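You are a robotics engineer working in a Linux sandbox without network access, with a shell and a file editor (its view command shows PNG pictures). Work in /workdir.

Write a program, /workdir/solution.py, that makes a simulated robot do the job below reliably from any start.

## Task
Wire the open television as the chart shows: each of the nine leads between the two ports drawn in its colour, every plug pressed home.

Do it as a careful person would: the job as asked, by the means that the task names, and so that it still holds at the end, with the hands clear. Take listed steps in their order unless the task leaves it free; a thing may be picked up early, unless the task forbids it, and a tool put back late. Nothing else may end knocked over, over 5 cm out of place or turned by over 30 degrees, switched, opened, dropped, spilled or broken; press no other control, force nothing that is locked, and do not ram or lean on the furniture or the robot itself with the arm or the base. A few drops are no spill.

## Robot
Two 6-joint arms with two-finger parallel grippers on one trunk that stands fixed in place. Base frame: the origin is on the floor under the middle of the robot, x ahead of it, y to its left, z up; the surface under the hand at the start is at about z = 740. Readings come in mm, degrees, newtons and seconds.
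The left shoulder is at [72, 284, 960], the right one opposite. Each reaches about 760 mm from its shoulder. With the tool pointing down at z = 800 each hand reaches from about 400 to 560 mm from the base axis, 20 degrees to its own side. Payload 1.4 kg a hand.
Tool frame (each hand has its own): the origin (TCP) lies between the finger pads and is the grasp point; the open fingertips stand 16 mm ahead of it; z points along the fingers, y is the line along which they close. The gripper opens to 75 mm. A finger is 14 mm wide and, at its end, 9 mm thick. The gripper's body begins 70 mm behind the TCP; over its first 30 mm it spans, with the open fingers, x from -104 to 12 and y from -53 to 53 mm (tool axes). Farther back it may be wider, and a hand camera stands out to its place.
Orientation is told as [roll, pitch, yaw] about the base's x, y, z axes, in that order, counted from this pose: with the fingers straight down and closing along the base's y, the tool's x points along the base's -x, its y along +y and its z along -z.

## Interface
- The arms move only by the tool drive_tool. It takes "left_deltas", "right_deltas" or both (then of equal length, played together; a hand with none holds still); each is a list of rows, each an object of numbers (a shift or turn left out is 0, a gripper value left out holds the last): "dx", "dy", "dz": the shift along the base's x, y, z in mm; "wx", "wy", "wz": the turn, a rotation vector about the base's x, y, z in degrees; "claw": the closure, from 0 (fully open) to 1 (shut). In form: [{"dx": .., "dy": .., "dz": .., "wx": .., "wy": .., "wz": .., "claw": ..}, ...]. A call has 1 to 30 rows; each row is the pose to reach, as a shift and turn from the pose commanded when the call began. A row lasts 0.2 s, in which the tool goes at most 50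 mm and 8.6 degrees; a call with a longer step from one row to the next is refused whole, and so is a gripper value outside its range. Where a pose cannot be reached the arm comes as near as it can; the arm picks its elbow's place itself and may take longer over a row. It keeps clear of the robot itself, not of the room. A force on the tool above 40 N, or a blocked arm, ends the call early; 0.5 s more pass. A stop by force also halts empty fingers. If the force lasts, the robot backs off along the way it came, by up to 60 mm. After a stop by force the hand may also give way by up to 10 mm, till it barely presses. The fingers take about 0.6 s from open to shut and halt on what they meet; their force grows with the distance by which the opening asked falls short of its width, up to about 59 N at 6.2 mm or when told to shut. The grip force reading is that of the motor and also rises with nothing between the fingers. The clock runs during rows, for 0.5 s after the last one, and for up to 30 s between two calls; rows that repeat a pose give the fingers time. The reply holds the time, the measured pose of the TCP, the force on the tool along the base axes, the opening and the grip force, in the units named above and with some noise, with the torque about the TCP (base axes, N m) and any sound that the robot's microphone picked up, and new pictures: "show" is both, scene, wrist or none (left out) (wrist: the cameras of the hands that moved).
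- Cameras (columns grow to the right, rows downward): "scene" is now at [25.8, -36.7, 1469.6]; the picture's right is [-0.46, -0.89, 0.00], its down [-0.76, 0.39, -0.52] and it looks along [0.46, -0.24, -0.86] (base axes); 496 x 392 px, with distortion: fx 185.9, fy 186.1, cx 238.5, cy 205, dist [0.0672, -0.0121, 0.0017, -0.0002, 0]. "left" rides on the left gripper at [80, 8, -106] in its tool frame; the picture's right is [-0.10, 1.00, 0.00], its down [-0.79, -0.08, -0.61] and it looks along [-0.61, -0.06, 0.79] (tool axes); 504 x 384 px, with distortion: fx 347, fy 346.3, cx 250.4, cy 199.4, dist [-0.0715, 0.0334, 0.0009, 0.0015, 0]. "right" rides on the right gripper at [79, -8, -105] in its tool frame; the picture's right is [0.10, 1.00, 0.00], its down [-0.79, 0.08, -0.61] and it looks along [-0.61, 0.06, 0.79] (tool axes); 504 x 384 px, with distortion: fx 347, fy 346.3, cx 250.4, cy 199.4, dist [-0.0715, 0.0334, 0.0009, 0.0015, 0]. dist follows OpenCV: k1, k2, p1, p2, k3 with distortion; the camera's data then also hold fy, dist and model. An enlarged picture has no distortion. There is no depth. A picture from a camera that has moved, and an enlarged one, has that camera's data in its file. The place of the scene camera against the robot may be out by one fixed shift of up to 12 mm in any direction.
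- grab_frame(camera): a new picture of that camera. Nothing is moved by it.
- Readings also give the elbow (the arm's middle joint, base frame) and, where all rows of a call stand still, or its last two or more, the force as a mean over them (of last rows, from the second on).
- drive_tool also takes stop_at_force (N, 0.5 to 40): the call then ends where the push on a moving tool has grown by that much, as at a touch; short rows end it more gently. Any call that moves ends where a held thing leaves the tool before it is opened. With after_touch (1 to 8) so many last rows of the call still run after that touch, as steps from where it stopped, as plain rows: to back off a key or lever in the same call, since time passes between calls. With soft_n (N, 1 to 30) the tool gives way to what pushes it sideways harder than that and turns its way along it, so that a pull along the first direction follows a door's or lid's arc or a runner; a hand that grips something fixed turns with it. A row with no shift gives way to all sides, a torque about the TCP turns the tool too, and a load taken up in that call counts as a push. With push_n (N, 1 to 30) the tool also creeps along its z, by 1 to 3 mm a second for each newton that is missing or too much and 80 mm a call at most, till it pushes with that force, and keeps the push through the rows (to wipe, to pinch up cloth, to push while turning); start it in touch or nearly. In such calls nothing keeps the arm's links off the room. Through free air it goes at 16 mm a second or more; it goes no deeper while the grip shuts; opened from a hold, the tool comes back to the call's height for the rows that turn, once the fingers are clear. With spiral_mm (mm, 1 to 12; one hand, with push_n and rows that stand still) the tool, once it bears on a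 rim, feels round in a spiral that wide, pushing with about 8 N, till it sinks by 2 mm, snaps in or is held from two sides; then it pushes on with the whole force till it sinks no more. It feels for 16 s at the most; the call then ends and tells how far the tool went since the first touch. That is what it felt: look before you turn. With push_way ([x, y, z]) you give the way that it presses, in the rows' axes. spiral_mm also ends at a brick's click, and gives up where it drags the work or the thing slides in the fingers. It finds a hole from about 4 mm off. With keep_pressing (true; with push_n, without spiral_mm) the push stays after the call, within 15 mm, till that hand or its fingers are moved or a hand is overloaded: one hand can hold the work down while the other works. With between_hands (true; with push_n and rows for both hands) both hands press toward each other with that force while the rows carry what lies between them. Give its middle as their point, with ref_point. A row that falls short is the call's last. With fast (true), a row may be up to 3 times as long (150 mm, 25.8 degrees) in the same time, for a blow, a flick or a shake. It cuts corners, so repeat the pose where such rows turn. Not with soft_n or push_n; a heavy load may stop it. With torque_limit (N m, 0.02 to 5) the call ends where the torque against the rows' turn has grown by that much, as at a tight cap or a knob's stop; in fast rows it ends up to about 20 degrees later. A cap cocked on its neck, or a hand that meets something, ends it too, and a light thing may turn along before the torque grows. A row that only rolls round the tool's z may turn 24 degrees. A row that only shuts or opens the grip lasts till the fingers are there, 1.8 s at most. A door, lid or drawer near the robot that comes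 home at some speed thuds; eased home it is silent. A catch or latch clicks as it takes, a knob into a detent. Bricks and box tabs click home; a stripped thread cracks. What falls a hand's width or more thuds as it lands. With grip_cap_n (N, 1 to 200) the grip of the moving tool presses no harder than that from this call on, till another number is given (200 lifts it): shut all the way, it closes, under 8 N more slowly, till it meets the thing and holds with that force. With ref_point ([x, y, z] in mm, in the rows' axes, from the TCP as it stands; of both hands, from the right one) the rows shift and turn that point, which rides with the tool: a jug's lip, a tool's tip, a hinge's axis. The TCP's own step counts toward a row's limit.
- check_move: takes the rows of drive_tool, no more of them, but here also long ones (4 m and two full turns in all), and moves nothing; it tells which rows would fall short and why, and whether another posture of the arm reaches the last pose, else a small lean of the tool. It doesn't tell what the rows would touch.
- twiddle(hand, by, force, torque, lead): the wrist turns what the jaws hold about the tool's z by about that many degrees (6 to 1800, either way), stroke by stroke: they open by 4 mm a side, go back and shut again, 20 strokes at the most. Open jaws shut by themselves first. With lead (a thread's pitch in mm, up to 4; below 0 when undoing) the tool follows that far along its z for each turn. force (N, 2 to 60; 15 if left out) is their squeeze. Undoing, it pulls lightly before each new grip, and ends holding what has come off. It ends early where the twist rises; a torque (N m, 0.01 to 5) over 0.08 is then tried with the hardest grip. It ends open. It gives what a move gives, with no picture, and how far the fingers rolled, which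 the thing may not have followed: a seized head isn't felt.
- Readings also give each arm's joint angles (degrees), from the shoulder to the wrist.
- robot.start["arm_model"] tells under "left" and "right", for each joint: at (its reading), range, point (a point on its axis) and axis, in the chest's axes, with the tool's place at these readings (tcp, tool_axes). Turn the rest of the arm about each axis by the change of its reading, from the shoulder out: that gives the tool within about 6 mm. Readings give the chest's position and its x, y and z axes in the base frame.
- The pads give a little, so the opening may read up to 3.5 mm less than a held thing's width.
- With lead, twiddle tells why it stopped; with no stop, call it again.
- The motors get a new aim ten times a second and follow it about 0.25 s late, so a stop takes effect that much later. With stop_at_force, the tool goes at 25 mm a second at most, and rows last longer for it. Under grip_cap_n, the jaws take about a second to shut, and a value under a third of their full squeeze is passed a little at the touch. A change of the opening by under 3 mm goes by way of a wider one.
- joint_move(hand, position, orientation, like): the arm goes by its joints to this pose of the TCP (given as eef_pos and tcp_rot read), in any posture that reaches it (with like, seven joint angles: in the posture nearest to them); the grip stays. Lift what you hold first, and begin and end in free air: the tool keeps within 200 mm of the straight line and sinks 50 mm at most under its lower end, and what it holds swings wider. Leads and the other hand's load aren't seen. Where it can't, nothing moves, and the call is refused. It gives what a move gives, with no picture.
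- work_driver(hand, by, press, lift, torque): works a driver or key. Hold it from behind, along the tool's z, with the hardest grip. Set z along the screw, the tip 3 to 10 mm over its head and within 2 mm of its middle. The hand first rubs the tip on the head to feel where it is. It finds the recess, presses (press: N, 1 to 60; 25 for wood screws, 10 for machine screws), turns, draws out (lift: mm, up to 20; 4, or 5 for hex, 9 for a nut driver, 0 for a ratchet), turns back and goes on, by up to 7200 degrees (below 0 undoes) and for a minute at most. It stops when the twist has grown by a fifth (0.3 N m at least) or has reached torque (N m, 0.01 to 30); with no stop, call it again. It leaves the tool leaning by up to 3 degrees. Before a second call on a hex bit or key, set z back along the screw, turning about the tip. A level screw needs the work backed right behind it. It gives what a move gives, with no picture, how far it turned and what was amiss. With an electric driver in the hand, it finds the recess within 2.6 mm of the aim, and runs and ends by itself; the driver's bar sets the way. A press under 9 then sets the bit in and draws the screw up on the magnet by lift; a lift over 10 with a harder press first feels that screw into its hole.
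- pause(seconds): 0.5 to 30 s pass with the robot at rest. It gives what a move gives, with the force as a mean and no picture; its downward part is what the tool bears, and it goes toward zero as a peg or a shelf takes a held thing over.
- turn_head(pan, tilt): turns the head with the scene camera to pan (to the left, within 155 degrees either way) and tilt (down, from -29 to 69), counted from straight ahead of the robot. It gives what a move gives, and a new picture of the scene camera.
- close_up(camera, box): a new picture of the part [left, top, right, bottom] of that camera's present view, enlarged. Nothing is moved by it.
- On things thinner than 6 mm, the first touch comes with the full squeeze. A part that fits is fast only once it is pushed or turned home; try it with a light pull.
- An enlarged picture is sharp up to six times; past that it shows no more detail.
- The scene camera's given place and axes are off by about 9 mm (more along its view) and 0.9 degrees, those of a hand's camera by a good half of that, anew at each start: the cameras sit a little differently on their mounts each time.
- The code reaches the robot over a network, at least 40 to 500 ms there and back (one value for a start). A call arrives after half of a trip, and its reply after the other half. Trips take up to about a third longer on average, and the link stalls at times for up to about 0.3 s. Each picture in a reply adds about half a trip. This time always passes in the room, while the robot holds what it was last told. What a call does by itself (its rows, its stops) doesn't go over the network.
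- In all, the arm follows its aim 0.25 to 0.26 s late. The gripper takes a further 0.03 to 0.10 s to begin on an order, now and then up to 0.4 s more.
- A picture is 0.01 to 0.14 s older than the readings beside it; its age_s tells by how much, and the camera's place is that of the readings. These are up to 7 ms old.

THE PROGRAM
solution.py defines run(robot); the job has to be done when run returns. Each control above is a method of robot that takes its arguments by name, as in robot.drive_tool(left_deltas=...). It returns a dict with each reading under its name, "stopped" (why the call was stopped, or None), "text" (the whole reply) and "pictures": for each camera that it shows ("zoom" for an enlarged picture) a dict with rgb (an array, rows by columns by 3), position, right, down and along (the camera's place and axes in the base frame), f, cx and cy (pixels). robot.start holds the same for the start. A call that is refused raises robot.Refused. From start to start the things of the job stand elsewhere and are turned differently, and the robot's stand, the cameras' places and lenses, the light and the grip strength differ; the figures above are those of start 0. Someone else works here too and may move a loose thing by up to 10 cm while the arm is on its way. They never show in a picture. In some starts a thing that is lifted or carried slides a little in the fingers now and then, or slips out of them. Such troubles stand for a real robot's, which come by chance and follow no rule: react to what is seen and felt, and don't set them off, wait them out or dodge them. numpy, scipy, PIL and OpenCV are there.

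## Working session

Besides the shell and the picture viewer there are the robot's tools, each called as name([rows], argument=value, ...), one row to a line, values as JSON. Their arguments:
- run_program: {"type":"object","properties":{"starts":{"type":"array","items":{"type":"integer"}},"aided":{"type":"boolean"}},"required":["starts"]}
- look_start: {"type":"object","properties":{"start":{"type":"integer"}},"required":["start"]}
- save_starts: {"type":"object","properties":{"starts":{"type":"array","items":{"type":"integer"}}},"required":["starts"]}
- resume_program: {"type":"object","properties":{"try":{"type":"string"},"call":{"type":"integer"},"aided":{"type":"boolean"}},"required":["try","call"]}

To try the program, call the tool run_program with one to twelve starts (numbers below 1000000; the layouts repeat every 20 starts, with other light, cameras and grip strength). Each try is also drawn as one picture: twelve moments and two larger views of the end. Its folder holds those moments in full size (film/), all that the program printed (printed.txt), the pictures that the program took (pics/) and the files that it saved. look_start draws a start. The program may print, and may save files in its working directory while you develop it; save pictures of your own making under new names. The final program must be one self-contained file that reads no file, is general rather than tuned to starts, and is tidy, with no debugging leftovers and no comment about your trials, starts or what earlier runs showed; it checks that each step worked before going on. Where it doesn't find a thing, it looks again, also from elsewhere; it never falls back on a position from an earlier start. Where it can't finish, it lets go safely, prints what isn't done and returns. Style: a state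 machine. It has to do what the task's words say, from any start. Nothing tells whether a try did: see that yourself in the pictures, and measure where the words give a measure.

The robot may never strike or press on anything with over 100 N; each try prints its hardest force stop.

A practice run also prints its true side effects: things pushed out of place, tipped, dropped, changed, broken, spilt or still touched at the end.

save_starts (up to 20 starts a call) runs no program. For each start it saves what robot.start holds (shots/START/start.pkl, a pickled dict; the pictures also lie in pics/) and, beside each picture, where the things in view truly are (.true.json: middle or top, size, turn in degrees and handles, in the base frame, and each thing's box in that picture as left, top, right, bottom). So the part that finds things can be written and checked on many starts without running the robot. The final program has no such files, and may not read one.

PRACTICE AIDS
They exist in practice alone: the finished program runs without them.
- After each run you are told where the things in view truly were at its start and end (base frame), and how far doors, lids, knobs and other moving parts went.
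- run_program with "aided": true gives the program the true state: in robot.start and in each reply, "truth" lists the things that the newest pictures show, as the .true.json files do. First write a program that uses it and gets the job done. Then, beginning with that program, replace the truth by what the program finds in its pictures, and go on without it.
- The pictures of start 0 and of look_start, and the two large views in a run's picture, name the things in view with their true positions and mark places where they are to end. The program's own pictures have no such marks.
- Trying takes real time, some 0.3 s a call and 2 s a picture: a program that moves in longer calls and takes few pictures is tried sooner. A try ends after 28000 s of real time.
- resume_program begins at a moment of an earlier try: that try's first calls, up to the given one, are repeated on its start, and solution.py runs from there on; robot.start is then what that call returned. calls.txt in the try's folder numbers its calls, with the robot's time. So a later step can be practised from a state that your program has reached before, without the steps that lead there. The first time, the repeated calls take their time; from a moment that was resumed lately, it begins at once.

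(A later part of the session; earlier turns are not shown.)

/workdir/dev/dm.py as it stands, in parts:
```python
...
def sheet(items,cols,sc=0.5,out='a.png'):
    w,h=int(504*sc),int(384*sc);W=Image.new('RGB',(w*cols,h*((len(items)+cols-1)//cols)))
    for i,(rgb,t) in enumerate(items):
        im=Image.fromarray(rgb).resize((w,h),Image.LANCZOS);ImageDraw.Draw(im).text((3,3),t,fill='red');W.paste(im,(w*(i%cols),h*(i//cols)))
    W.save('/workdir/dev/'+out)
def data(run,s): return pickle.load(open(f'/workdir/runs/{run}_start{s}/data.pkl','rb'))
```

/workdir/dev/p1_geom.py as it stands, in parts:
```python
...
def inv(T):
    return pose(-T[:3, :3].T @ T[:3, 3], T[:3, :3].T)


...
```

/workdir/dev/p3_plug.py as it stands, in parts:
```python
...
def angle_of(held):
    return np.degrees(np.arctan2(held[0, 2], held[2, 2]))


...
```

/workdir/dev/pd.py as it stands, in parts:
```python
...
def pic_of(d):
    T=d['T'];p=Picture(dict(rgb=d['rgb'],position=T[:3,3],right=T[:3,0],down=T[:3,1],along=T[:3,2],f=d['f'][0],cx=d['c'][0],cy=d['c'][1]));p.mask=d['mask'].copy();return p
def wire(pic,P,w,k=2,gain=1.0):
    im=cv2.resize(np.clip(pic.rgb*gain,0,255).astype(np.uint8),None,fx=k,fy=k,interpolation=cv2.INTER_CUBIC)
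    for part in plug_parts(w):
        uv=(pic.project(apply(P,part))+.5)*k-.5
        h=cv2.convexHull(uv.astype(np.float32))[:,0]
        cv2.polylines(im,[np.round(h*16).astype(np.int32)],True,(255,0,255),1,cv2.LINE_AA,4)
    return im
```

```bash
cd /workdir/dev; cat p6_work.py ecommon.py etools.py e26.py
```

```text
# ---------------------------------------------------------------- handling a plug

PAD = np.array([0.0, 0.0, 12.0])  # where between the fingers a plug is held
TIP_CORNERS = lattice([-7.3, 7.3], [0], [FINGERTIP])
LEANS = np.arange(-40, 31, 5)  # above 0 the fingers point toward the speakers' edge


def grasp_pose(plug, lean, facing, floor):
    """The tool's pose for taking a plug by its sides, with the tongue toward the camera's side (facing 1) or away (-1)."""
    R = rz(heading(-facing * plug[:3, 2])) @ ry(lean) @ DOWN
    T = pose(apply(plug, [0, 0, -PIVOT]) - R @ PAD, R)
    return pose([0, 0, max(floor - apply(T, TIP_CORNERS)[:, 2].min(), 0)]) @ T


def upright(held, tip):
    """The tool's pose that holds the plug straight down with its tip at a point."""
    return pose(tip, DOWN) @ inv(held)


def leans_at(arm, socket):
    """The leans with which an arm can work at a socket."""
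    def fits(lean):
        return all(arm.room(pose(mouth(socket) + p, ry(lean) @ DOWN) @ pose(-PAD)) > 1 for p in ([-10, 0, 7], [10, 0, 7], [0, 0, 40]))
    return np.array([lean for lean in LEANS if fits(lean)])


def wall_gap(tilt, height):
    """How far from a socket's middle a plug's pivot is, at this height, when the tilted plug touches the socket's wall."""
    along = np.linspace(0, 20, 81)
    half = np.interp(along, [0, 1.35, 7.5, 8.3], [1.47, 2.32, 2.32, 4.5])
    s, c = np.sin(np.radians(tilt)), np.cos(np.radians(tilt))
    ahead, level = half * c + (PIVOT - along) * s, height + half * s - (PIVOT - along) * c
    return 6.5 + ahead[level <= max(level.min(), -0.7)].max()


def turn_at_wall(arm, held, socket, leans, angle):
    """Turns a lightly held plug between the fingers to an angle, by pressing its tongue against a socket's wall.

    The arm gives way much, so each step is watched. Gives the plug's pose in the hand as the steps suggest it.
    """
    pivot, side = pivot_of(held), np.sign(angle_of(held) - angle)
    lean = np.clip(side * 35 - angle_of(held), leans.min(), leans.max())
    last_lean = np.clip(side * 18 - angle, leans.min(), leans.max())
    if side * (last_lean - lean) < 0:
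        lean = last_lean
    tilt, end = side * (angle_of(held) + lean), max(side * (angle + last_lean), -10)

    def height(tilt):
        return min(PIVOT * np.cos(np.radians(tilt)) - 7, 8.5)

    def before(gap, up):
        spot = [side * (wall_gap(tilt, height(tilt)) + gap), 0, height(tilt) + up]
        return pose(mouth(socket) + spot, ry(lean) @ DOWN) @ pose(-pivot)

    arm.move(before(6, 25), before(6, 14))
    arm.sight_set(held)
    arm.settle(before(6, 11), 3, 1)
    arm.move(before(6, 1), before(-2, 0), pace=5)
    for _ in range(14):
        if not arm.sight_set(held, near=True):
            break
        x, y, z = apply(arm.tool(), pivot) - mouth(socket)
        tilts = np.arange(tilt, -30, -1)
        tilt = tilts[np.argmax([wall_gap(t, z) <= side * x for t in tilts[:-1]] + [True])]
        left = side * x - wall_gap(end, z)
        trace(arm, f"x {x:.1f} y {y:.1f} z {z:.1f} lean {lean:.0f} tilt {side * tilt:.0f} left {left:.1f}")
        spin = np.clip(last_lean - lean, -16, 16) if tilt < 30 else 0
        if left < 0.9 and abs(last_lean - lean) < 1:
            break
        ahead = np.clip(0.8 * left, -2, 0 if spin else 4)
        arm.shove([-side * ahead, -0.5 * y, 0.6 * (height(min(tilt, 35)) - z)], [0, spin, 0], pivot)
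        lean += spin
    here = arm.tool()
    arm.move(pose([side * 7, 0, 1]) @ here, pose([side * 7, 0, 20]) @ here, pace=7)
    return held_pose(pivot, side * tilt - np.degrees(np.arctan2(-here[0, 2], -here[2, 2])))


def view_held(arm, held):
    """An enlarged picture of the held plug, with the tool's pose."""
    pic = arm.look(apply(arm.tool() @ pose(pivot_of(held), ry(-35)), lattice([-17, 22], [-14, 14], [0])))
    return pic, pic.T @ inv(arm.mount)


def sight_slot(arm, held, socket):
    """Corrects the readings by an enlarged picture of the slot under the held plug. Tells whether it was seen."""
    pic = arm.look(mouth(socket) + lattice([-12, 12], [-13, 13], [0]))
    for part in plug_parts(SOCKETS[socket, 2]):
        pic.hide(apply(arm.tool() @ held, part), 5)
    ray = unit(mouth(socket) - pic.eye)
    frame = pose(mouth(socket), np.column_stack([unit(np.cross([0, 1, 0], ray)), unit(np.cross(ray, np.cross([0, 1, 0], ray))), ray]))
    edges = slot_edges(SOCKETS[[socket]], 0.5)
    edges = np.c_[apply(inv(frame), edges[:, :3]), edges[:, 3:6] @ frame[:3, :3], edges[:, 6:9] @ frame[:3, :3], edges[:, 9:]]
    shifts = lattice(span(5, 0.25), span(5, 0.25), [0]) @ frame[:3, :3].T
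    start = pose(shifts[score_shifts(pic, frame, edges, shifts, 6, 1.0).argmax()]) @ frame
    T, share, _ = fit_edges([(pic, edges)], start, (3, 3, 0, 0, 0, 0), (8, 5, 4), (0, 0, 0), floor=0.1)
    log("   slot", (frame[:3, 3] - T[:3, 3]).round(2), round(share, 2))
    if share > 0.5:
        arm.correct(frame @ inv(T))
    return share > 0.5


def tip_of(arm, held):
    return apply(arm.tool() @ held, [0, 0, 0])


def wiggle(arm, poses, strength=1.4):
    """Goes slowly through the poses, shaking the joints so that their friction doesn't lead the tool astray."""
    track = [arm.as_read(T) for T in poses]
    return arm.follow([arm.shaken(T, strength * (-1) ** k) for k, T in enumerate(track)] + track[-1:])

import pickle
def setup(robot):
    rig=Rig(robot);L,R=rig.arms['left'],rig.arms['right']
    L.move(pose([300,250,1000],DOWN),pose([100,580,1000],DOWN))
    rig.call('turn_head',pan=-5,tilt=62)
    pic=rig.picture('scene')
    T,share,d=locate_set(pic,pose([270,-20,788]),reach=120,yaws=span(12,3),spread=(20,20,10,1,1,5))
    log('set',show(T),share);rig.base=inv(T)
    return rig,L,R
_call=Rig.call
def call(self,control,**k):
    self.calls=getattr(self,'calls',0)+1
    self.last=_call(self,control,**k);return self.last
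Rig.call=call
def trs(rig,col): return [(t['centre'],t['yaw'],t['tilt']) for t in rig.last.get('truth',[]) if t['name']==col+' plug']
def held_truth(arm,col):
    ts=trs(arm.rig,col);p=arm.read()[:3,3]
    return min(ts,key=lambda t:norm(t[0]-p)) if ts else None
def true_plug(rig,things,col,i=0):
    t=sorted([t for t in things if t['name']==col+' plug'],key=lambda t:t['centre'][0])[i];a=rz(t['yaw'])@[0,-1 if i==0 else 1,0]
    return rig.base@pose(np.array(t['centre'])+12*a,rz(heading(-a))@ry(-90))
DATA=[]
def zoomhand(arm,col,w,tag='',H=None):
    pic=arm.look(apply(arm.tool(),lattice([-20,16],[-16,16],[0,38])))
    t=held_truth(arm,col)
    DATA.append(dict(n=arm.rig.calls,tag=tag,col=col,w=w,H=H,mount=arm.mount,tool=arm.tool(),base=arm.rig.base,truth=t,opening=float(arm.get('grip_width')),rgb=pic.rgb,f=pic.f,c=pic.c))
    pickle.dump(DATA,open('data.pkl','wb'));log('   zoom',arm.rig.calls,tag,t)
    return t
def pick(arm,P,col,w,lean=25,force=2,u=5,side=0,flip=False):
    def grasp(P):
        a=unit(P[:3,2]*[1,1,0]);R=rz(heading(a if flip else -a))@ry(-lean if flip else lean)@DOWN
        return pose(apply(P,[0,side,-15.5])-u*a-[0,0,4.5],R)@pose([-7.3 if flip else 7.3,0,-FINGERTIP])
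    arm.move(pose([0,0,110])@grasp(P),pose([0,0,50])@grasp(P),opening=w+8)
    for h,reach in ((50,30),(18,6)):
        pic=arm.look(apply(P,lattice([0],[-reach-12,reach+12],[-24-reach,reach])))
        G=[pose(P[:3,3],rz(a)@P[:3,:3]) for a in (-6,0,6)]
        P,sh,d=fit_plug(pic,G,lattice(span(reach,1.5),span(reach,1.5),[-8,0,8] if h>20 else [0]),col,w,(10,10,10,3,3,3))
        log('plug',P[:3,3],heading(P[:3,2]),round(sh,2))
        arm.settle(pose([0,0,18 if h>20 else 10])@grasp(P),2)
    arm.move(pose([0,0,-5])@grasp(P),pace=5)
    for k in range(3):
        assert arm.grip(0,force)>5
        if arm.get('grip_force')<4: break
        arm.grip(w+5)
    T=arm.tool();low=apply(T,lattice([-7.3,7.3],[0],[16]))[:,2].min()
    a=unit(P[:3,2]*[1,1,0]);c=apply(P,[0,0,-12]);log('floor by touch',low,'by sight',c[2]-4.5);c[2]=low+4.5
    H=inv(T)@pose(c+12*a,rz(heading(-a))@ry(-90))
    al=np.degrees(np.arctan2(H[0,2],H[2,2]));H=pose(H[:3,3]*[1,0,1],ry(al));log('H',show(H))
    zoomhand(arm,col,w,'picked',H)
    arm.move(pose([0,0,40])@T)
    return H
def alpha(H): return np.degrees(np.arctan2(H[0,2],H[2,2]))
RP=16.5
def turned(H,a):
    c=apply(H,[0,0,-RP]);return pose(c,ry(a))@pose([0,0,RP])
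def pivot(arm,H,col,w,S,lean,end=0,force=2,ztip=-6.5,zoom=False):
    Rm=ry(lean)@DOWN;c=apply(H,[0,0,-RP]);th=alpha(H)+lean;s=np.sign(th-end)
    def centre(t):
        t=np.radians(s*t);return S+[s*(6.5+2.5*np.cos(t)+(RP-1)*np.sin(t)),0,ztip+RP*np.cos(t)]
    def at(p): return pose(p-Rm@c,Rm)
    arm.move(at(centre(th)+[4*s,0,35]));arm.sight_set(H)
    arm.settle(at(centre(th)+[4*s,0,0]),1.2)
    ts=np.linspace(th,end,30);arc=np.array([centre(t) for t in ts]);lead=6
    now=th
    for k in range(12):
        nxt=end if abs(now-end)<14 else now-14*s
        arm.move(at(centre(nxt)-[lead*s,0,0]),pace=2.5)
        p=apply(arm.tool(),c);new=ts[np.argmin(abs(arc[:,0]-p[0]))]
        t=zoomhand(arm,col,w,'pivot') if zoom else held_truth(arm,col)
        log('     piv',round(nxt),'lead',round(lead,1),'geom',round(new),p-centre(new),'true',t and t[2])
        if abs(new-end)<5: break
        lead+=np.clip(0.7*s*(p[0]-centre(nxt)[0]),0,4) if abs(now-new)<9 else 0
        now=new
    T=arm.tool();arm.move(pose([4*s,0,2])@T,pose([4*s,0,16])@T,pace=8);arm.grip(0,200)
    return turned(H,new-lean)
def insert(arm,H,S,gap=3):
    G=pose(S,DOWN)@inv(H);assert arm.room(G)>0
    arm.move(pose([0,0,12])@G);arm.sight_set(H)
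    arm.settle(pose([0,0,gap])@G,0.8,4)
    tr=[arm.shaken(arm.as_read(pose([0,0,gap-0.7*(k+1)])@G),1.4*(-1)**k) for k in range(28)]
    t=arm.follow(tr+[arm.as_read(pose([0,0,gap-19.6])@G)])
    log('  tip',apply(arm.tool()@H,[0,0,0])-S,'snap' in t)
    return G,t
TRAYS={0:(388,-165),2:(391,-218),3:(382,-165),4:(350,-215),5:(407,-176),7:(346,-215),9:(338,-165),11:(401,-225),12:(393,-123),13:(340,-167),14:(336,-171),17:(334,-169),18:(347,-130),19:(338,-115)}
ORDER='yellow blue brown green white pink purple red orange'.split()
def layout(things):
    t=[t for t in things if t['name']=='yellow lead'][0]
    return min(TRAYS,key=lambda k:norm(np.array(TRAYS[k])-t['centre'][:2])),t
def tray_plug(rig,things,col,far):
    t=[t for t in things if t['name']=='yellow plug'][0];y=layout(things)[1];R=rz(t['yaw']+90)
    c=np.array(y['centre'])+R@[113*(1 if far else -1),-35*ORDER.index(col),2];a=R@[1 if far else -1,0,0]
    return rig.base@pose(c+12*a,rz(heading(-a))@ry(-90))
def alpha_true(arm,col,expect):
    t=held_truth(arm,col)
    if t is None: return expect,None
    z=(inv(arm.rig.base)@arm.tool())[:3,2];lean=np.degrees(np.arctan2(-arm.tool()[0,2],-arm.tool()[2,2]))
    return min([t[2]-lean,-t[2]-lean],key=lambda a:abs(a-expect)),t
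def keep(arm,pic,tool,col,w,H,tag,al,t):
    DATA.append(dict(n=arm.rig.calls,tag=tag,col=col,w=w,H=H,mount=arm.mount,tool=tool,base=arm.rig.base,truth=t,alpha=al,opening=float(arm.get('grip_width')),rgb=pic.rgb,f=pic.f,c=pic.c))
    pickle.dump(DATA,open('data.pkl','wb'))
def check(arm,H,col,w,tag,expect):
    pic,tool=view_held(arm,H);al,t=alpha_true(arm,col,expect);keep(arm,pic,tool,col,w,H,tag,al,t)
    E,sc=measure_held([(pic,tool)],H,np.arange(-20,90,.5),2,col,w)
    log('   held',arm.rig.calls,tag,'true %.0f est %.0f'%(al,angle_of(E)),round(sc,2),t)
    return al,(pic,tool)
def grab(arm,P,col,w,lean,facing,side=0,fit=True,caps=(1.5,)):
    floor=top_of(FLOORS,P[:3,3])
    G=lambda P:grasp_pose(P@pose([0,side,0]),lean,facing,P[2,3]-4.5 if floor<-40 else floor)
    log('grab room',arm.room(G(P)))
    arm.move(pose([0,0,120])@G(P),pose([0,0,50])@G(P),opening=w+8)
    for h,reach in ((50,30),(18,6)):
        pic=arm.look(apply(P,lattice([0],[-reach-12,reach+12],[-24-reach,reach])))
        if fit:
            Gs=[pose(P[:3,3],rz(a)@P[:3,:3]) for a in (-6,0,6)]
            P,sh,d=fit_plug(pic,Gs,lattice(span(reach,1.5),span(reach,1.5),[-8,0,8] if h>20 else [0]),col,w,(10,10,10,3,3,3))
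            log('plug',P[:3,3],heading(P[:3,2]),round(sh,2))
        else:
            DATA.append(dict(n=arm.rig.calls,tag='lying',col=col,w=w,P=P,T=pic.T,rgb=pic.rgb,f=pic.f,c=pic.c,mask=pic.mask));arm.sight_set()
        arm.settle(pose([0,0,18 if h>20 else 10])@G(P),2,2)
    flat=abs(P[2,2])<0.2
    arm.move(pose([0,0,-5 if flat else -1])@G(P),pace=5)
    for cap in caps:
        arm.grip(w+8);t=arm.rig.reply['clock']
        for k in range(4):
            light=float(arm.grip(0,cap))
            if light<w+0.6: break
        log('GRIP',cap,k,round(arm.rig.reply['clock']-t,1),light,arm.get('grip_force'))
    assert light>5
    H=inv(arm.tool())@P;al=angle_of(H)
    if flat:
        T=arm.tool();low=apply(T,TIP_CORNERS)[:,2].min();c=apply(P,[0,0,-PIVOT]);log('floor by touch',low,'by sight',c[2]-4.5);c[2]=low+4.5
        H=held_pose(apply(inv(T),c)*[1,0,1],al)
    else: H=held_pose(pivot_of(H)*[1,0,1],al)
    log('H',pivot_of(H),al)
    check(arm,H,col,w,'picked',al)
    return H,light
SETS={0: [265.7, -32.8, 4.5], 1: [243.2, 259.6, 47.6], 2: [332.6, -36.5, 3.0], 3: [259.4, 24.4, -1.0], 4: [236.1, -53.0, 2.2], 5: [284.6, -4.8, 7.2], 6: [199.1, 325.3, 44.4], 7: [243.0, -68.9, 7.0], 8: [262.8, 269.5, 44.3], 9: [208.4, -35.0, -1.1], 10: [245.4, 215.9, 51.0], 11: [298.2, -44.7, -1.2], 12: [282.1, 23.4, -0.3], 13: [204.9, -5.6, -6.4], 14: [239.7, 11.9, 4.4], 15: [295.2, 292.5, 47.1], 16: [176.5, 278.2, 39.0], 17: [248.3, 0.1, 7.0], 18: [248.1, 36.9, 5.9], 19: [235.8, 66.8, 2.1]}
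def true_set(things):
    x,y,a=SETS[layout(things)[0]];return pose([x,y,789],rz(a))
def lean_of(T): return np.degrees(np.arctan2(-T[0,2],-T[2,2]))
def ori(yaw,tilt,roll=0): return rz(yaw)@rx(roll)@ry(tilt)@DOWN
def stash(arm,pic,tag,col,w,P,**k):
    DATA.append(dict(n=arm.rig.calls,tag=tag,col=col,w=w,P=P,T=pic.T,tool=arm.tool(),rgb=pic.rgb,f=pic.f,c=pic.c,mask=pic.mask,base=arm.rig.base,truth=trs(arm.rig,col),opening=float(arm.get('grip_width')),**k));pickle.dump(DATA,open('data.pkl','wb'))
def overview(rig,p,r=170):
    rig.camera.T=rig.camera.T
    rig.picture('scene',box_round(rig.camera,apply(inv(rig.base),p+lattice([-r,r],[-r,r],[0]))))
def trl(rig,col): return [(apply(inv(true_set(rig.robot.start['truth'])),c).round().astype(int).tolist(),y,t) for c,y,t in trs(rig,col)]
def pick_tongue(B,P,col,w):
    def G(P,lean): 
        R=rz(heading(P[:3,2]))@ry(lean)@DOWN;T=pose(apply(P,[0,0,0.3])-R@[0,0,12.5],R)
        return pose([0,0,P[2,3]-4.5-apply(T,TIP_CORNERS)[:,2].min()])@T
    lean=max((0,-5,-10,-15,-20),key=lambda l:min(B.room(G(P,l)),B.room(pose([0,0,50])@G(P,l)),2));log('pick lean',lean,B.room(G(P,lean)))
    B.move(B.eased(pose([0,0,120])@G(P,lean)),pose([0,0,50])@G(P,lean),opening=60)
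    for h,reach in ((50,30),(18,6),(10,3)):
        pic=B.look(apply(P,lattice([0],[-reach-12,reach+12],[-24-reach,reach])))
        Gs=[pose(P[:3,3],rz(a)@P[:3,:3]) for a in (-6,0,6)]
        P,sh,d=fit_plug(pic,Gs,lattice(span(reach,1.5),span(reach,1.5),[-8,0,8] if h>20 else [0]),col,w,(10,10,10,3,3,3))
        P=pose(P[:3,3],rz(heading(-P[:3,2]))@ry(-90));stash(B,pic,'lying',col,w,P)
        log('plug',P[:3,3],heading(P[:3,2]),round(sh,2))
        if h>10: B.settle(pose([0,0,18 if h>20 else 10])@G(P,lean),1.5,2,opening=w+12)
    wiggle(B,[pose([0,0,z])@G(P,lean) for z in (7,4,2,0,-2,-4,-5,-5)],1.0)
    borne=B.read()[2,3]-B.aim[2,3];log('borne',borne,B.get('force'))
    wiggle(B,[pose([0,0,max(borne-1,0)-5])@G(P,lean)]*4,1.0)
    width=float(B.grip(0,200));T=B.tool();H=inv(T)@P;log('GRIP',width,w,'H',show(H),'floor',apply(T,TIP_CORNERS)[:,2].min(),P[2,3]-4.5)
    stash(B,B.look(apply(P,lattice([0],[-18,18],[-30,8]))),'picked',col,w,P)
    return (pose([H[0,3],0,12.0],ry(angle_of(H))),P) if width>4 else (None,P)
SPOT=np.array([72,-56.5,-18.0]);YAW=-60
def stand(rig,B,H,P):
    at=lambda rear,yaw,e:pose(rear,ori(yaw,e-90))@pose([0,0,24.2])@inv(H)
    y0=heading(P[:3,2]);u0=rz(y0)@[1,0,0];other=P[:3,3]-250*u0;u=rz(-90)@[1,0,0];land=SPOT+14*u
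    def over(p,r,h,e): return max((at(p+rz(y)@[r,0,h],y,e) for y in range(-90,-40,5)),key=lambda T:min(B.room(T),2))
    goals=[pose([0,0,20])@B.tool()]+[at(other+r*u0+[0,0,h],y0,0) for r,h in ((205,60),(175,120),(120,185),(70,235),(60,275))]+[over(land,53,240,15)]
    goals=[B.eased(G) for G in goals];log('lift room',[round(B.room(G)) for G in goals]);B.move(*goals,pace=25)
    B.sight_set();B.settle(over(land,53,220,15),2,2);log('dangle',trl(rig,COL[0]),'rear',apply(B.tool()@H,[0,0,-24.2]));overview(rig,SPOT+60*u+[0,0,80])
    for p,way in ((land,((53,195,15),(70,180,15))),(SPOT,((110,150,15),(135,110,20),(148,65,30),(155,35,35)))):
        goals=[over(p,r,h,e) for r,h,e in way];log('stand room',[(round(B.room(G)),round(heading(-G[:3,0]))) for G in goals]);B.move(*goals,pace=10)
        log('standing',trl(rig,COL[0]),'rear',apply(B.tool()@H,[0,0,-24.2]))
    overview(rig,SPOT+60*u+[0,0,30])
def take(A,P,angle,col,w,tag,first):
    H=held_pose(np.array([0,0,12.5]),angle)@pose([0,0,1.0])
    for back,reach in first:
        A.settle(P@inv(H)@pose([0,0,-back]),1.5,2,opening=50 if back>10 else w+20)
        if tag=='stand' and back>20: A.sight_set()
        pic=A.look(apply(P,lattice([0],[-reach-13,reach+13],[-24-reach,reach])))
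        Gs=[P@nudge(np.array([0,0,0,0,a,b],float),np.array([0,0,-12.])) for a in ((-12,0,12) if tag=='stand' and back>20 else (0,)) for b in (-8,0,8)]
        shifts=lattice(span(reach,1.2),span(reach,1.2),[0])
        if tag!='stand': shifts=lattice(span(reach,1.2),span(reach,1.2),[-10,0,10] if back>20 else [0])@pic.T[:3,:3].T
        Q,sh,d=fit_plug(pic,Gs,shifts,col,w,(6,6,6,4,6,4) )
        log('take',tag,back,'moved',show(inv(P)@Q),round(sh,2),d,trl(A.rig,col));stash(A,pic,tag,col,w,Q,guess=P)
        P=Q
        if tag=='stand':
            ray=P[:3,3]-pic.eye;k=(SPOT[2]+0.3-P[2,3])/ray[2];log('   floor says',ray*k);
    A.settle(P@inv(H),1.0,2,pace=5)
    pic=A.look(apply(P,lattice([0],[-18,18],[-28,6])));Q,sh,d=fit_plug(pic,[P],lattice(span(3,.6),span(3,.6),[0])@pic.T[:3,:3].T,col,w,(3,3,3,2,3,2));stash(A,pic,tag+'0',col,w,Q,guess=P)
    log('take last',show(inv(P)@Q),round(sh,2));H=inv(A.tool())@Q
    width=float(A.grip(0,200));log('TAKEN',tag,width,w,'H',show(H),trl(A.rig,col))
    H=pose(H[:3,3]*[1,0,1],ry(angle_of(H)));stash(A,A.look(apply(Q,lattice([0],[-18,18],[-28,6]))),'held',col,w,A.tool()@H)
    return H if width>5 else None
def put(A,H,sock,col,w):
    S=mouth(sock);G=pose(S,DOWN)@inv(H);log('put room',A.room(G),'angle',angle_of(H))
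    A.move(pose([0,0,14])@G);A.sight_set(H)
    A.settle(pose([0,0,6])@G,1.5,2);A.sight_set(H,near=True);A.settle(pose([0,0,3])@G,0.8,3);sight_slot(A,H,sock)
    stash(A,A.look(S+lattice([-14,14],[-15,15],[0,16])),'hover',col,w,A.tool()@H,sock=sock);log('hover',tip_of(A,H)-S,trl(A.rig,col))
    e=(tip_of(A,H)-S)*[1,1,0];top=pose(-0.8*e)@A.corrected(A.aim)
    t=wiggle(A,[pose([0,0,-z])@top for z in np.arange(1,11)]);A.sight_set(H,near=True)
    log('down',tip_of(A,H)-S,'snap' in t,trl(A.rig,col));stash(A,A.look(S+lattice([-14,14],[-15,15],[0,16])),'down',col,w,A.tool()@H,sock=sock)
    if 'snap' not in t:
        t=A.follow([A.aim]*3,push_n=12,spiral_mm=4,push_way=[0,0,-1]);A.aim=A.read();A.sight_set(H,near=True)
        log('spiral',tip_of(A,H)-S,'snap' in t,trl(A.rig,col));stash(A,A.look(S+lattice([-14,14],[-15,15],[0,16])),'spiral',col,w,A.tool()@H,sock=sock)
    log('PUT',col,sock,'snap' in t)
    T=A.tool();wiggle(A,[pose([0,0,-1])@T]*4);A.grip(w+16);T=A.tool();A.move(T@pose([0,0,-25]),A.eased(pose([0,0,60])@T@pose([0,0,-25])),pace=20)
    log('left',trl(A.rig,col))
    return 'snap' in t
def meeting(A,B,HB,sock,angle):
    HA=held_pose(np.array([0,0,12.5]),angle)@pose([0,0,1.0]);best=(-99,)
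    for yaw,tilt,roll in lattice([-90,-75,-60,-45,-30],[-15,-25,-35,-45,-55],[-45,-30,-15,0,15]):
        P=pose(mouth(sock)+rz(yaw)@[85,0,80],ori(yaw,tilt,roll))
        m=min(A.room(P@inv(HA)),A.room(P@inv(HA)@pose([0,0,-45])),B.room(P@inv(HB)),6)-abs(roll)/10-abs(tilt+30)/20-abs(yaw+60)/40
        if m>best[0]: best=(m,yaw,tilt,roll,P)
    log('meeting',best[:4]);return best[4]
def run(robot):
    rig=Rig(robot);A,B=rig.arms['left'],rig.arms['right'];things=robot.start['truth']
    A.move(pose([300,250,1000],DOWN),pose([100,580,1000],DOWN));B.move(pose([100,-600,1000],DOWN))
    rig.call('turn_head',pan=-5,tilt=62);pic=rig.camera=rig.picture('scene')
    T,share,d=locate_set(pic,pose([270,-20,788]),reach=120,yaws=span(12,3),spread=(20,20,4,1,1,5));log('set',show(T),share);rig.base=inv(T)
    for col,s1,s2 in (('white',10,9),('yellow',1,5)):
        COL[0]=col;w=SOCKETS[s1,2];B.move(B.eased(pose([100,-150,180],DOWN)),B.eased(pose([80,-70,140],DOWN)),opening=70);B.sight_set()
        HB,P=pick_tongue(B,tray_plug(rig,things,col,True),col,w)
        if HB is None: log('MISSED');continue
        stand(rig,B,HB,P)
        P1=pose(SPOT,ori(-90,8));angle=min((a for a in range(18 if SOCKETS[s1,0]>30 else 8,45,2) if A.room(pose(SPOT+[0,0,17],ori(-90,8-a))@pose([0,0,-62]))>0 and A.room(pose(SPOT+[0,0,17],ori(-90,8-a))@pose([0,0,-12]))>0),default=45);log('angle',angle)
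        A.move(A.eased(pose([40,150,180],DOWN)),A.eased(pose(SPOT+[-10,40,130],ori(-90,-10))),opening=60);A.sight_set()
        HA=take(A,P1,angle,col,w,'stand',((50,25),(20,5),(8,3)))
        if HA is None: log('MISSED');return
        overview(rig,SPOT+[0,-60,30])
        M=meeting(A,B,HB,s1,25);wait=pose(rz(YAW)@[45,0,0]+[0,-20,0])@M@inv(HB);G=pose(mouth(s1),DOWN)@inv(HA)
        up=pose([0,0,75]);log('wait room',B.room(wait),'apart',apart(A.as_read(G),B.as_read(wait)))
        mid=lambda a,b:pose((a[:3,3]+b[:3,3])/2,turn(turn_of(b[:3,:3]@a[:3,:3].T)/2)@a[:3,:3])
        a0,b0,a1,b1=up@A.tool(),up@B.tool(),pose([0,0,55])@G,pose([0,0,15])@wait
        rig.move({A:[a0,mid(a0,a1),a1,pose([0,0,25])@G],B:[b0,mid(b0,b1),b1,wait]},pace=20);overview(rig,mouth(s1)+[30,-50,40])
        if not put(A,HA,s1,col,w): log('FAILED 1')
        H=held_pose(np.array([0,0,12.5]),25)
        A.move(A.eased(M@inv(H)@pose([0,0,-90])),opening=60);A.sight_set()
        B.move(M@inv(HB),pace=15);B.sight_set();B.settle(M@inv(HB),2,1);M=B.tool()@HB;overview(rig,M[:3,3],120)
        HA=take(A,M,25,col,w,'hand',((45,18),(20,5),(8,3)));B.look();overview(rig,M[:3,3],120)
        if HA is None: log('MISSED');return
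        B.grip(40);T=B.tool();B.move(T@pose([0,0,-30]),B.eased(T@pose([0,0,-90])),pace=15);B.move(B.eased(pose([100,-220,180],DOWN)))
        G=pose(mouth(s2),DOWN)@inv(HA);A.move(mid(A.tool(),pose([0,0,70])@G),pose([0,0,45])@G,pace=20)
        put(A,HA,s2,col,w);A.move(A.eased(pose([40,150,180],DOWN)),pose(apply(rig.base,[100,580,1000]),DOWN));overview(rig,np.array([100,100,0]),200);log('RESULT',trl(rig,col))
```

```bash
cd /workdir/dev; cat all.py pd.py v.sh lg.sh elas.py hplan.py; cat t4.py | head -60; ls ../runs | tail -5; ls ../runs/040* | head -30
```

```text
import glob,os
for _f in sorted(glob.glob(os.path.dirname(os.path.abspath(__file__))+'/p[0-8]_*.py')): exec(compile(open(_f).read(),_f,'exec'))
from dv import load,mont,pickle,rpy2R,json
np.set_printoptions(precision=2,suppress=True,linewidth=170)
def show(T): return np.r_[T[:3,3],turn_of(T[:3,:3])].round(2)
def dots(pic,P,k=1,col=(255,0,0),im=None):
    im=cv2.resize(pic.rgb,None,fx=k,fy=k,interpolation=cv2.INTER_CUBIC) if im is None else im
    for u in pic.project(P): cv2.circle(im,tuple(((u+.5)*k*16-8).astype(int)),12,col,-1,cv2.LINE_AA,4)
    return im
from all import *
from dm import data,sheet
def pic_of(d):
    T=d['T'];p=Picture(dict(rgb=d['rgb'],position=T[:3,3],right=T[:3,0],down=T[:3,1],along=T[:3,2],f=d['f'][0],cx=d['c'][0],cy=d['c'][1]));p.mask=d['mask'].copy();return p
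def wire(pic,P,w,k=2,gain=1.0):
    im=cv2.resize(np.clip(pic.rgb*gain,0,255).astype(np.uint8),None,fx=k,fy=k,interpolation=cv2.INTER_CUBIC)
    for part in plug_parts(w):
        uv=(pic.project(apply(P,part))+.5)*k-.5
        h=cv2.convexHull(uv.astype(np.float32))[:,0]
        cv2.polylines(im,[np.round(h*16).astype(np.int32)],True,(255,0,255),1,cv2.LINE_AA,4)
    return im
#!/bin/bash
# v.sh run cols scale pics...
cd /workdir; d=$(ls -d runs/$1*); cols=$2; sc=$3; shift 3
python - $d $cols $sc "$@" <<'P'
import sys,glob
from PIL import Image,ImageDraw
d,cols,sc=sys.argv[1],int(sys.argv[2]),float(sys.argv[3]);al=sorted(glob.glob(d+'/pics/*.png'));fs=[]
for a in sys.argv[4:]:
    if a.startswith('t'): fs+=al[-int(a[1:]):]
    elif '-' in a: lo,hi=map(int,a.split('-'));fs+=[f for f in al if lo<=int(f.split('/')[-1].split('_')[0])<=hi]
    else: fs+=[f for f in al if int(f.split('/')[-1].split('_')[0])==int(a)]
w,h=int(504*sc),int(384*sc);W=Image.new('RGB',(w*cols,h*((len(fs)+cols-1)//cols)))
for i,f in enumerate(fs):
    im=Image.open(f).convert('RGB').resize((w,h),Image.LANCZOS);ImageDraw.Draw(im).text((3,3),f.split('/')[-1][:-4],fill='red');W.paste(im,(w*(i%cols),h*(i//cols)))
W.save('dev/a.png')
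P
#!/bin/bash
# lg.sh run pattern maxchars starts...
r=$1;p=$2;m=$3;shift 3
for s in "$@"; do echo "== $s"; grep -E "$p" /workdir/runs/${r}_start$s/log.txt | sed 's/array//g;s/np.float64//g;s/np.True_/T/g' | sed -E 's/([0-9]\.[0-9]{2})[0-9]+/\1/g' | cut -c1-130 | tr -s ' ' | tr '\n' ';' | cut -c1-$m; echo; done
import numpy as np
from scipy.optimize import minimize
N=20;L=202.;ds=L/N
def shape(th,e):
    seg=np.c_[np.cos(th),np.sin(th)]*ds;p=np.vstack([[0,0],np.cumsum(seg,0)])
    return np.vstack([p,p[-1]+24.2*seg[-1]/ds])
def solve(e,tip=None,EI=1600,wc=0.5,th0=None):
    e=np.radians(e)
    def E(th):
        p=shape(th,e);d=np.diff(np.r_[e,th]);d[0]*=2**.5
        return EI/2*(d@d)/ds+wc*p[1:-1,1].mean()+(p[-2,1]*.6+p[-1,1]*.4)
    th0=np.linspace(e,-1.3,N) if th0 is None else th0
    cons=[] if tip is None else [dict(type='eq',fun=lambda th:shape(th,e)[-1]-tip)]
    r=minimize(E,th0,method='SLSQP',constraints=cons,options=dict(maxiter=500,ftol=1e-10))
    return r.x,shape(r.x,e),r.fun
if __name__=='__main__':
  for e in (0,20,40):
    th,p,_=solve(e);print('free',e,p[-1].round(),'tilt',(90+np.degrees(th[-1])).round())
  for e,D,h in [(0,80,170),(0,100,160),(0,120,140),(10,130,120),(20,130,100),(20,140,80),(30,130,70),(30,140,60),(30,150,50),(40,130,50),(40,140,40),(40,120,50),(40,150,30),(40,160,30),(40,140,20),(30,120,80),(20,120,100)]:
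    tip=np.array([D,-h],float);th,p,E0=solve(e,tip)
    fx=(solve(e,tip+[.5,0],th0=th)[2]-E0)/.5;fz=(solve(e,tip+[0,.5],th0=th)[2]-E0)/.5
    print(e,D,h,'tilt %.0f apex %.0f at %.0f  fx %.2f fz %.2f mu %.2f'%(90+np.degrees(th[-1]),p[:,1].max()+h,D-p[p[:,1].argmax(),0],fx,fz,fx/fz))
from all import *
import time
Ls=pickle.load(open('layouts.pkl','rb'))
def room(h,T): return min(joint_margin(h,T)-4,(clearance(h,T)-10)/2)
HB=lambda a:pose([-0.5,0,12.5],ry(a))
HA=held_pose(np.array([0,0,12.5]),22)
def ori(yaw,tilt,roll): return rz(yaw)@rx(roll)@ry(tilt)@DOWN
for k in (0,2,9,19):
  base=Ls[k][0]
  out=[]
  for s in (0,1,2,3,9,13,12,8,14):
    best=(-99,)
    for yaw,tilt,roll,r in lattice([-90,-75,-60,-45,-30],[-15,-25,-35,-45,-55],[-60,-45,-30,-15,0,15],[60]):
        P=base@pose(mouth(s)+rz(yaw)@[r+20,0,85],ori(yaw,tilt,roll));A,B=P@inv(HA),P@inv(HB(-85))
        m=min(room('left',A),room('right',B),6)-abs(roll)/10-abs(tilt+30)/20-abs(yaw+55)/40
        if m>best[0]:
            ap=apart(A,B);m=min(m,ap/2)
            if m>best[0]: best=(m,yaw,tilt,roll,ap,min(room('left',A),room('right',B)))
    out.append(f"{s}:{np.round(best).astype(int).tolist()}")
  print(k,*out)
from pd import *
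it=[]
for s in (22,29,33,26):
    D=data('040',s);it.append((D['tray']['rgb'],str(s)))
for s in (22,24,29,33):
    D=data('040',s);it.append((D['high']['rgb'],str(s)))
sheet(it,4,0.78)
W=dict(yellow=11,green=11,pink=11,red=11,brown=14,purple=14,orange=14,blue=18,white=18)
ORDER='yellow blue brown green white pink purple red orange'.split()
R={}
for s in (22,23,24,25,27,29,32,33):
    D=data('040',s);y=[t for t in D['truth'] if t['name']=='yellow lead'][0];yaw=[t for t in D['truth'] if t['name']=='yellow plug'][0]['yaw']+90
    for tag in ('tray','high'):
        z=Picture(D[tag]);tips=np.array([np.array(y['centre'])+rz(yaw)@[125,-35*k,2] for k in range(9)])
        off=np.median([min((P[:3,3]-tips[k] for sc,P in spot_plugs(z,ORDER[k],W[ORDER[k]],tips[k],60,1)),key=norm) for k in (1,5,6)],0)
        for k,c in enumerate(ORDER):
            R.setdefault((c,tag),[]).append(np.exp(np.median(sample(z.log,z.project(tips[k]+off+lattice([-19,-16,-13],[-2,0,2],[3]))),0))-12)
for k,v in R.items(): print(k,*np.round(v[::2]).astype(int),np.median(v,0).round(),COLOURS[k[0]])
040_start26
040_start27
040_start29
040_start32
040_start33
../runs/040_start21:
calls.txt
data.pkl
film
film.png
log.txt
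pics
printed.txt
solution.py

../runs/040_start22:
calls.txt
data.pkl
film
film.png
log.txt
pics
printed.txt
solution.py

../runs/040_start23:
calls.txt
data.pkl
film
film.png
log.txt
pics
printed.txt
solution.py
```

```bash
cd /workdir/dev; ls ../runs/037_start*/ -d; ls ../runs/040_start26/pics; ./v.sh 040_start26 3 0.8 0-40; cat dm.py
```

```text
../runs/037_start0/
../runs/037_start11/
../runs/037_start9/
000_left.json
000_left.png
000_right.json
000_right.png
000_scene.json
000_scene.png
004_scene.json
004_scene.png
005_scene.json
005_scene.png
006_zoom.json
006_zoom.png
007_zoom.json
007_zoom.png
008_zoom.json
008_zoom.png
import sys,pickle,numpy as np
from PIL import Image,ImageDraw
def sheet(items,cols,sc=0.5,out='a.png'):
    w,h=int(504*sc),int(384*sc);W=Image.new('RGB',(w*cols,h*((len(items)+cols-1)//cols)))
    for i,(rgb,t) in enumerate(items):
        im=Image.fromarray(rgb).resize((w,h),Image.LANCZOS);ImageDraw.Draw(im).text((3,3),t,fill='red');W.paste(im,(w*(i%cols),h*(i//cols)))
    W.save('/workdir/dev/'+out)
def data(run,s): return pickle.load(open(f'/workdir/runs/{run}_start{s}/data.pkl','rb'))
```

View /workdir/dev/a.png

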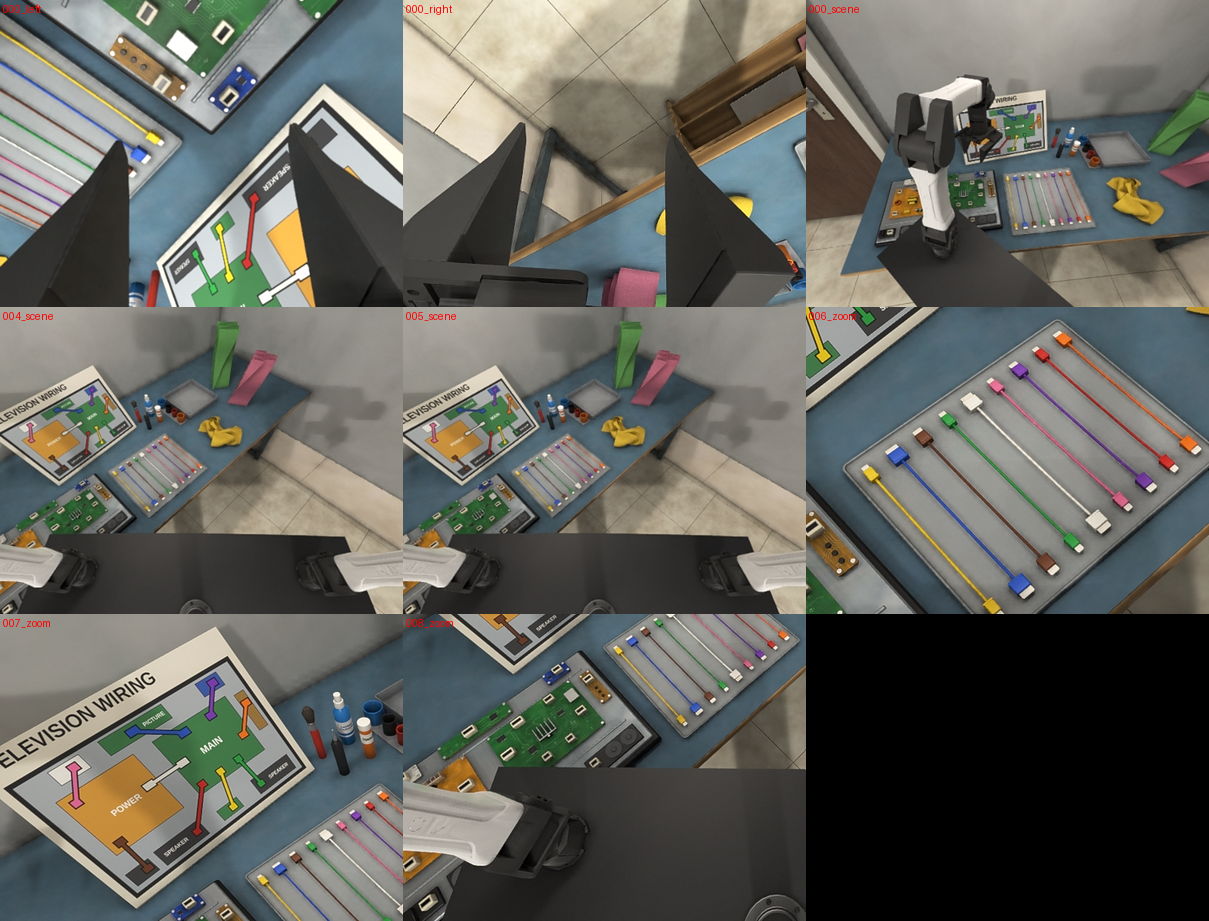

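```bash
cd /workdir/dev; cat > t.py <<'E'
from pd import *
it=[]
for s in (0,9,11):
    for d in data('037',s):
        if d['tag'] in('held','hover'):
            p=pic_of(d);H=inv(d['tool'])@d['P']
            it.append((wire(p,d['P'],d['w'],1),f"{s} {d['n']} {d['tag']} {angle_of(H):.0f}"))
print(len(it));sheet(it[:20],5,0.62)
E
python t.py
```

```text
17
```

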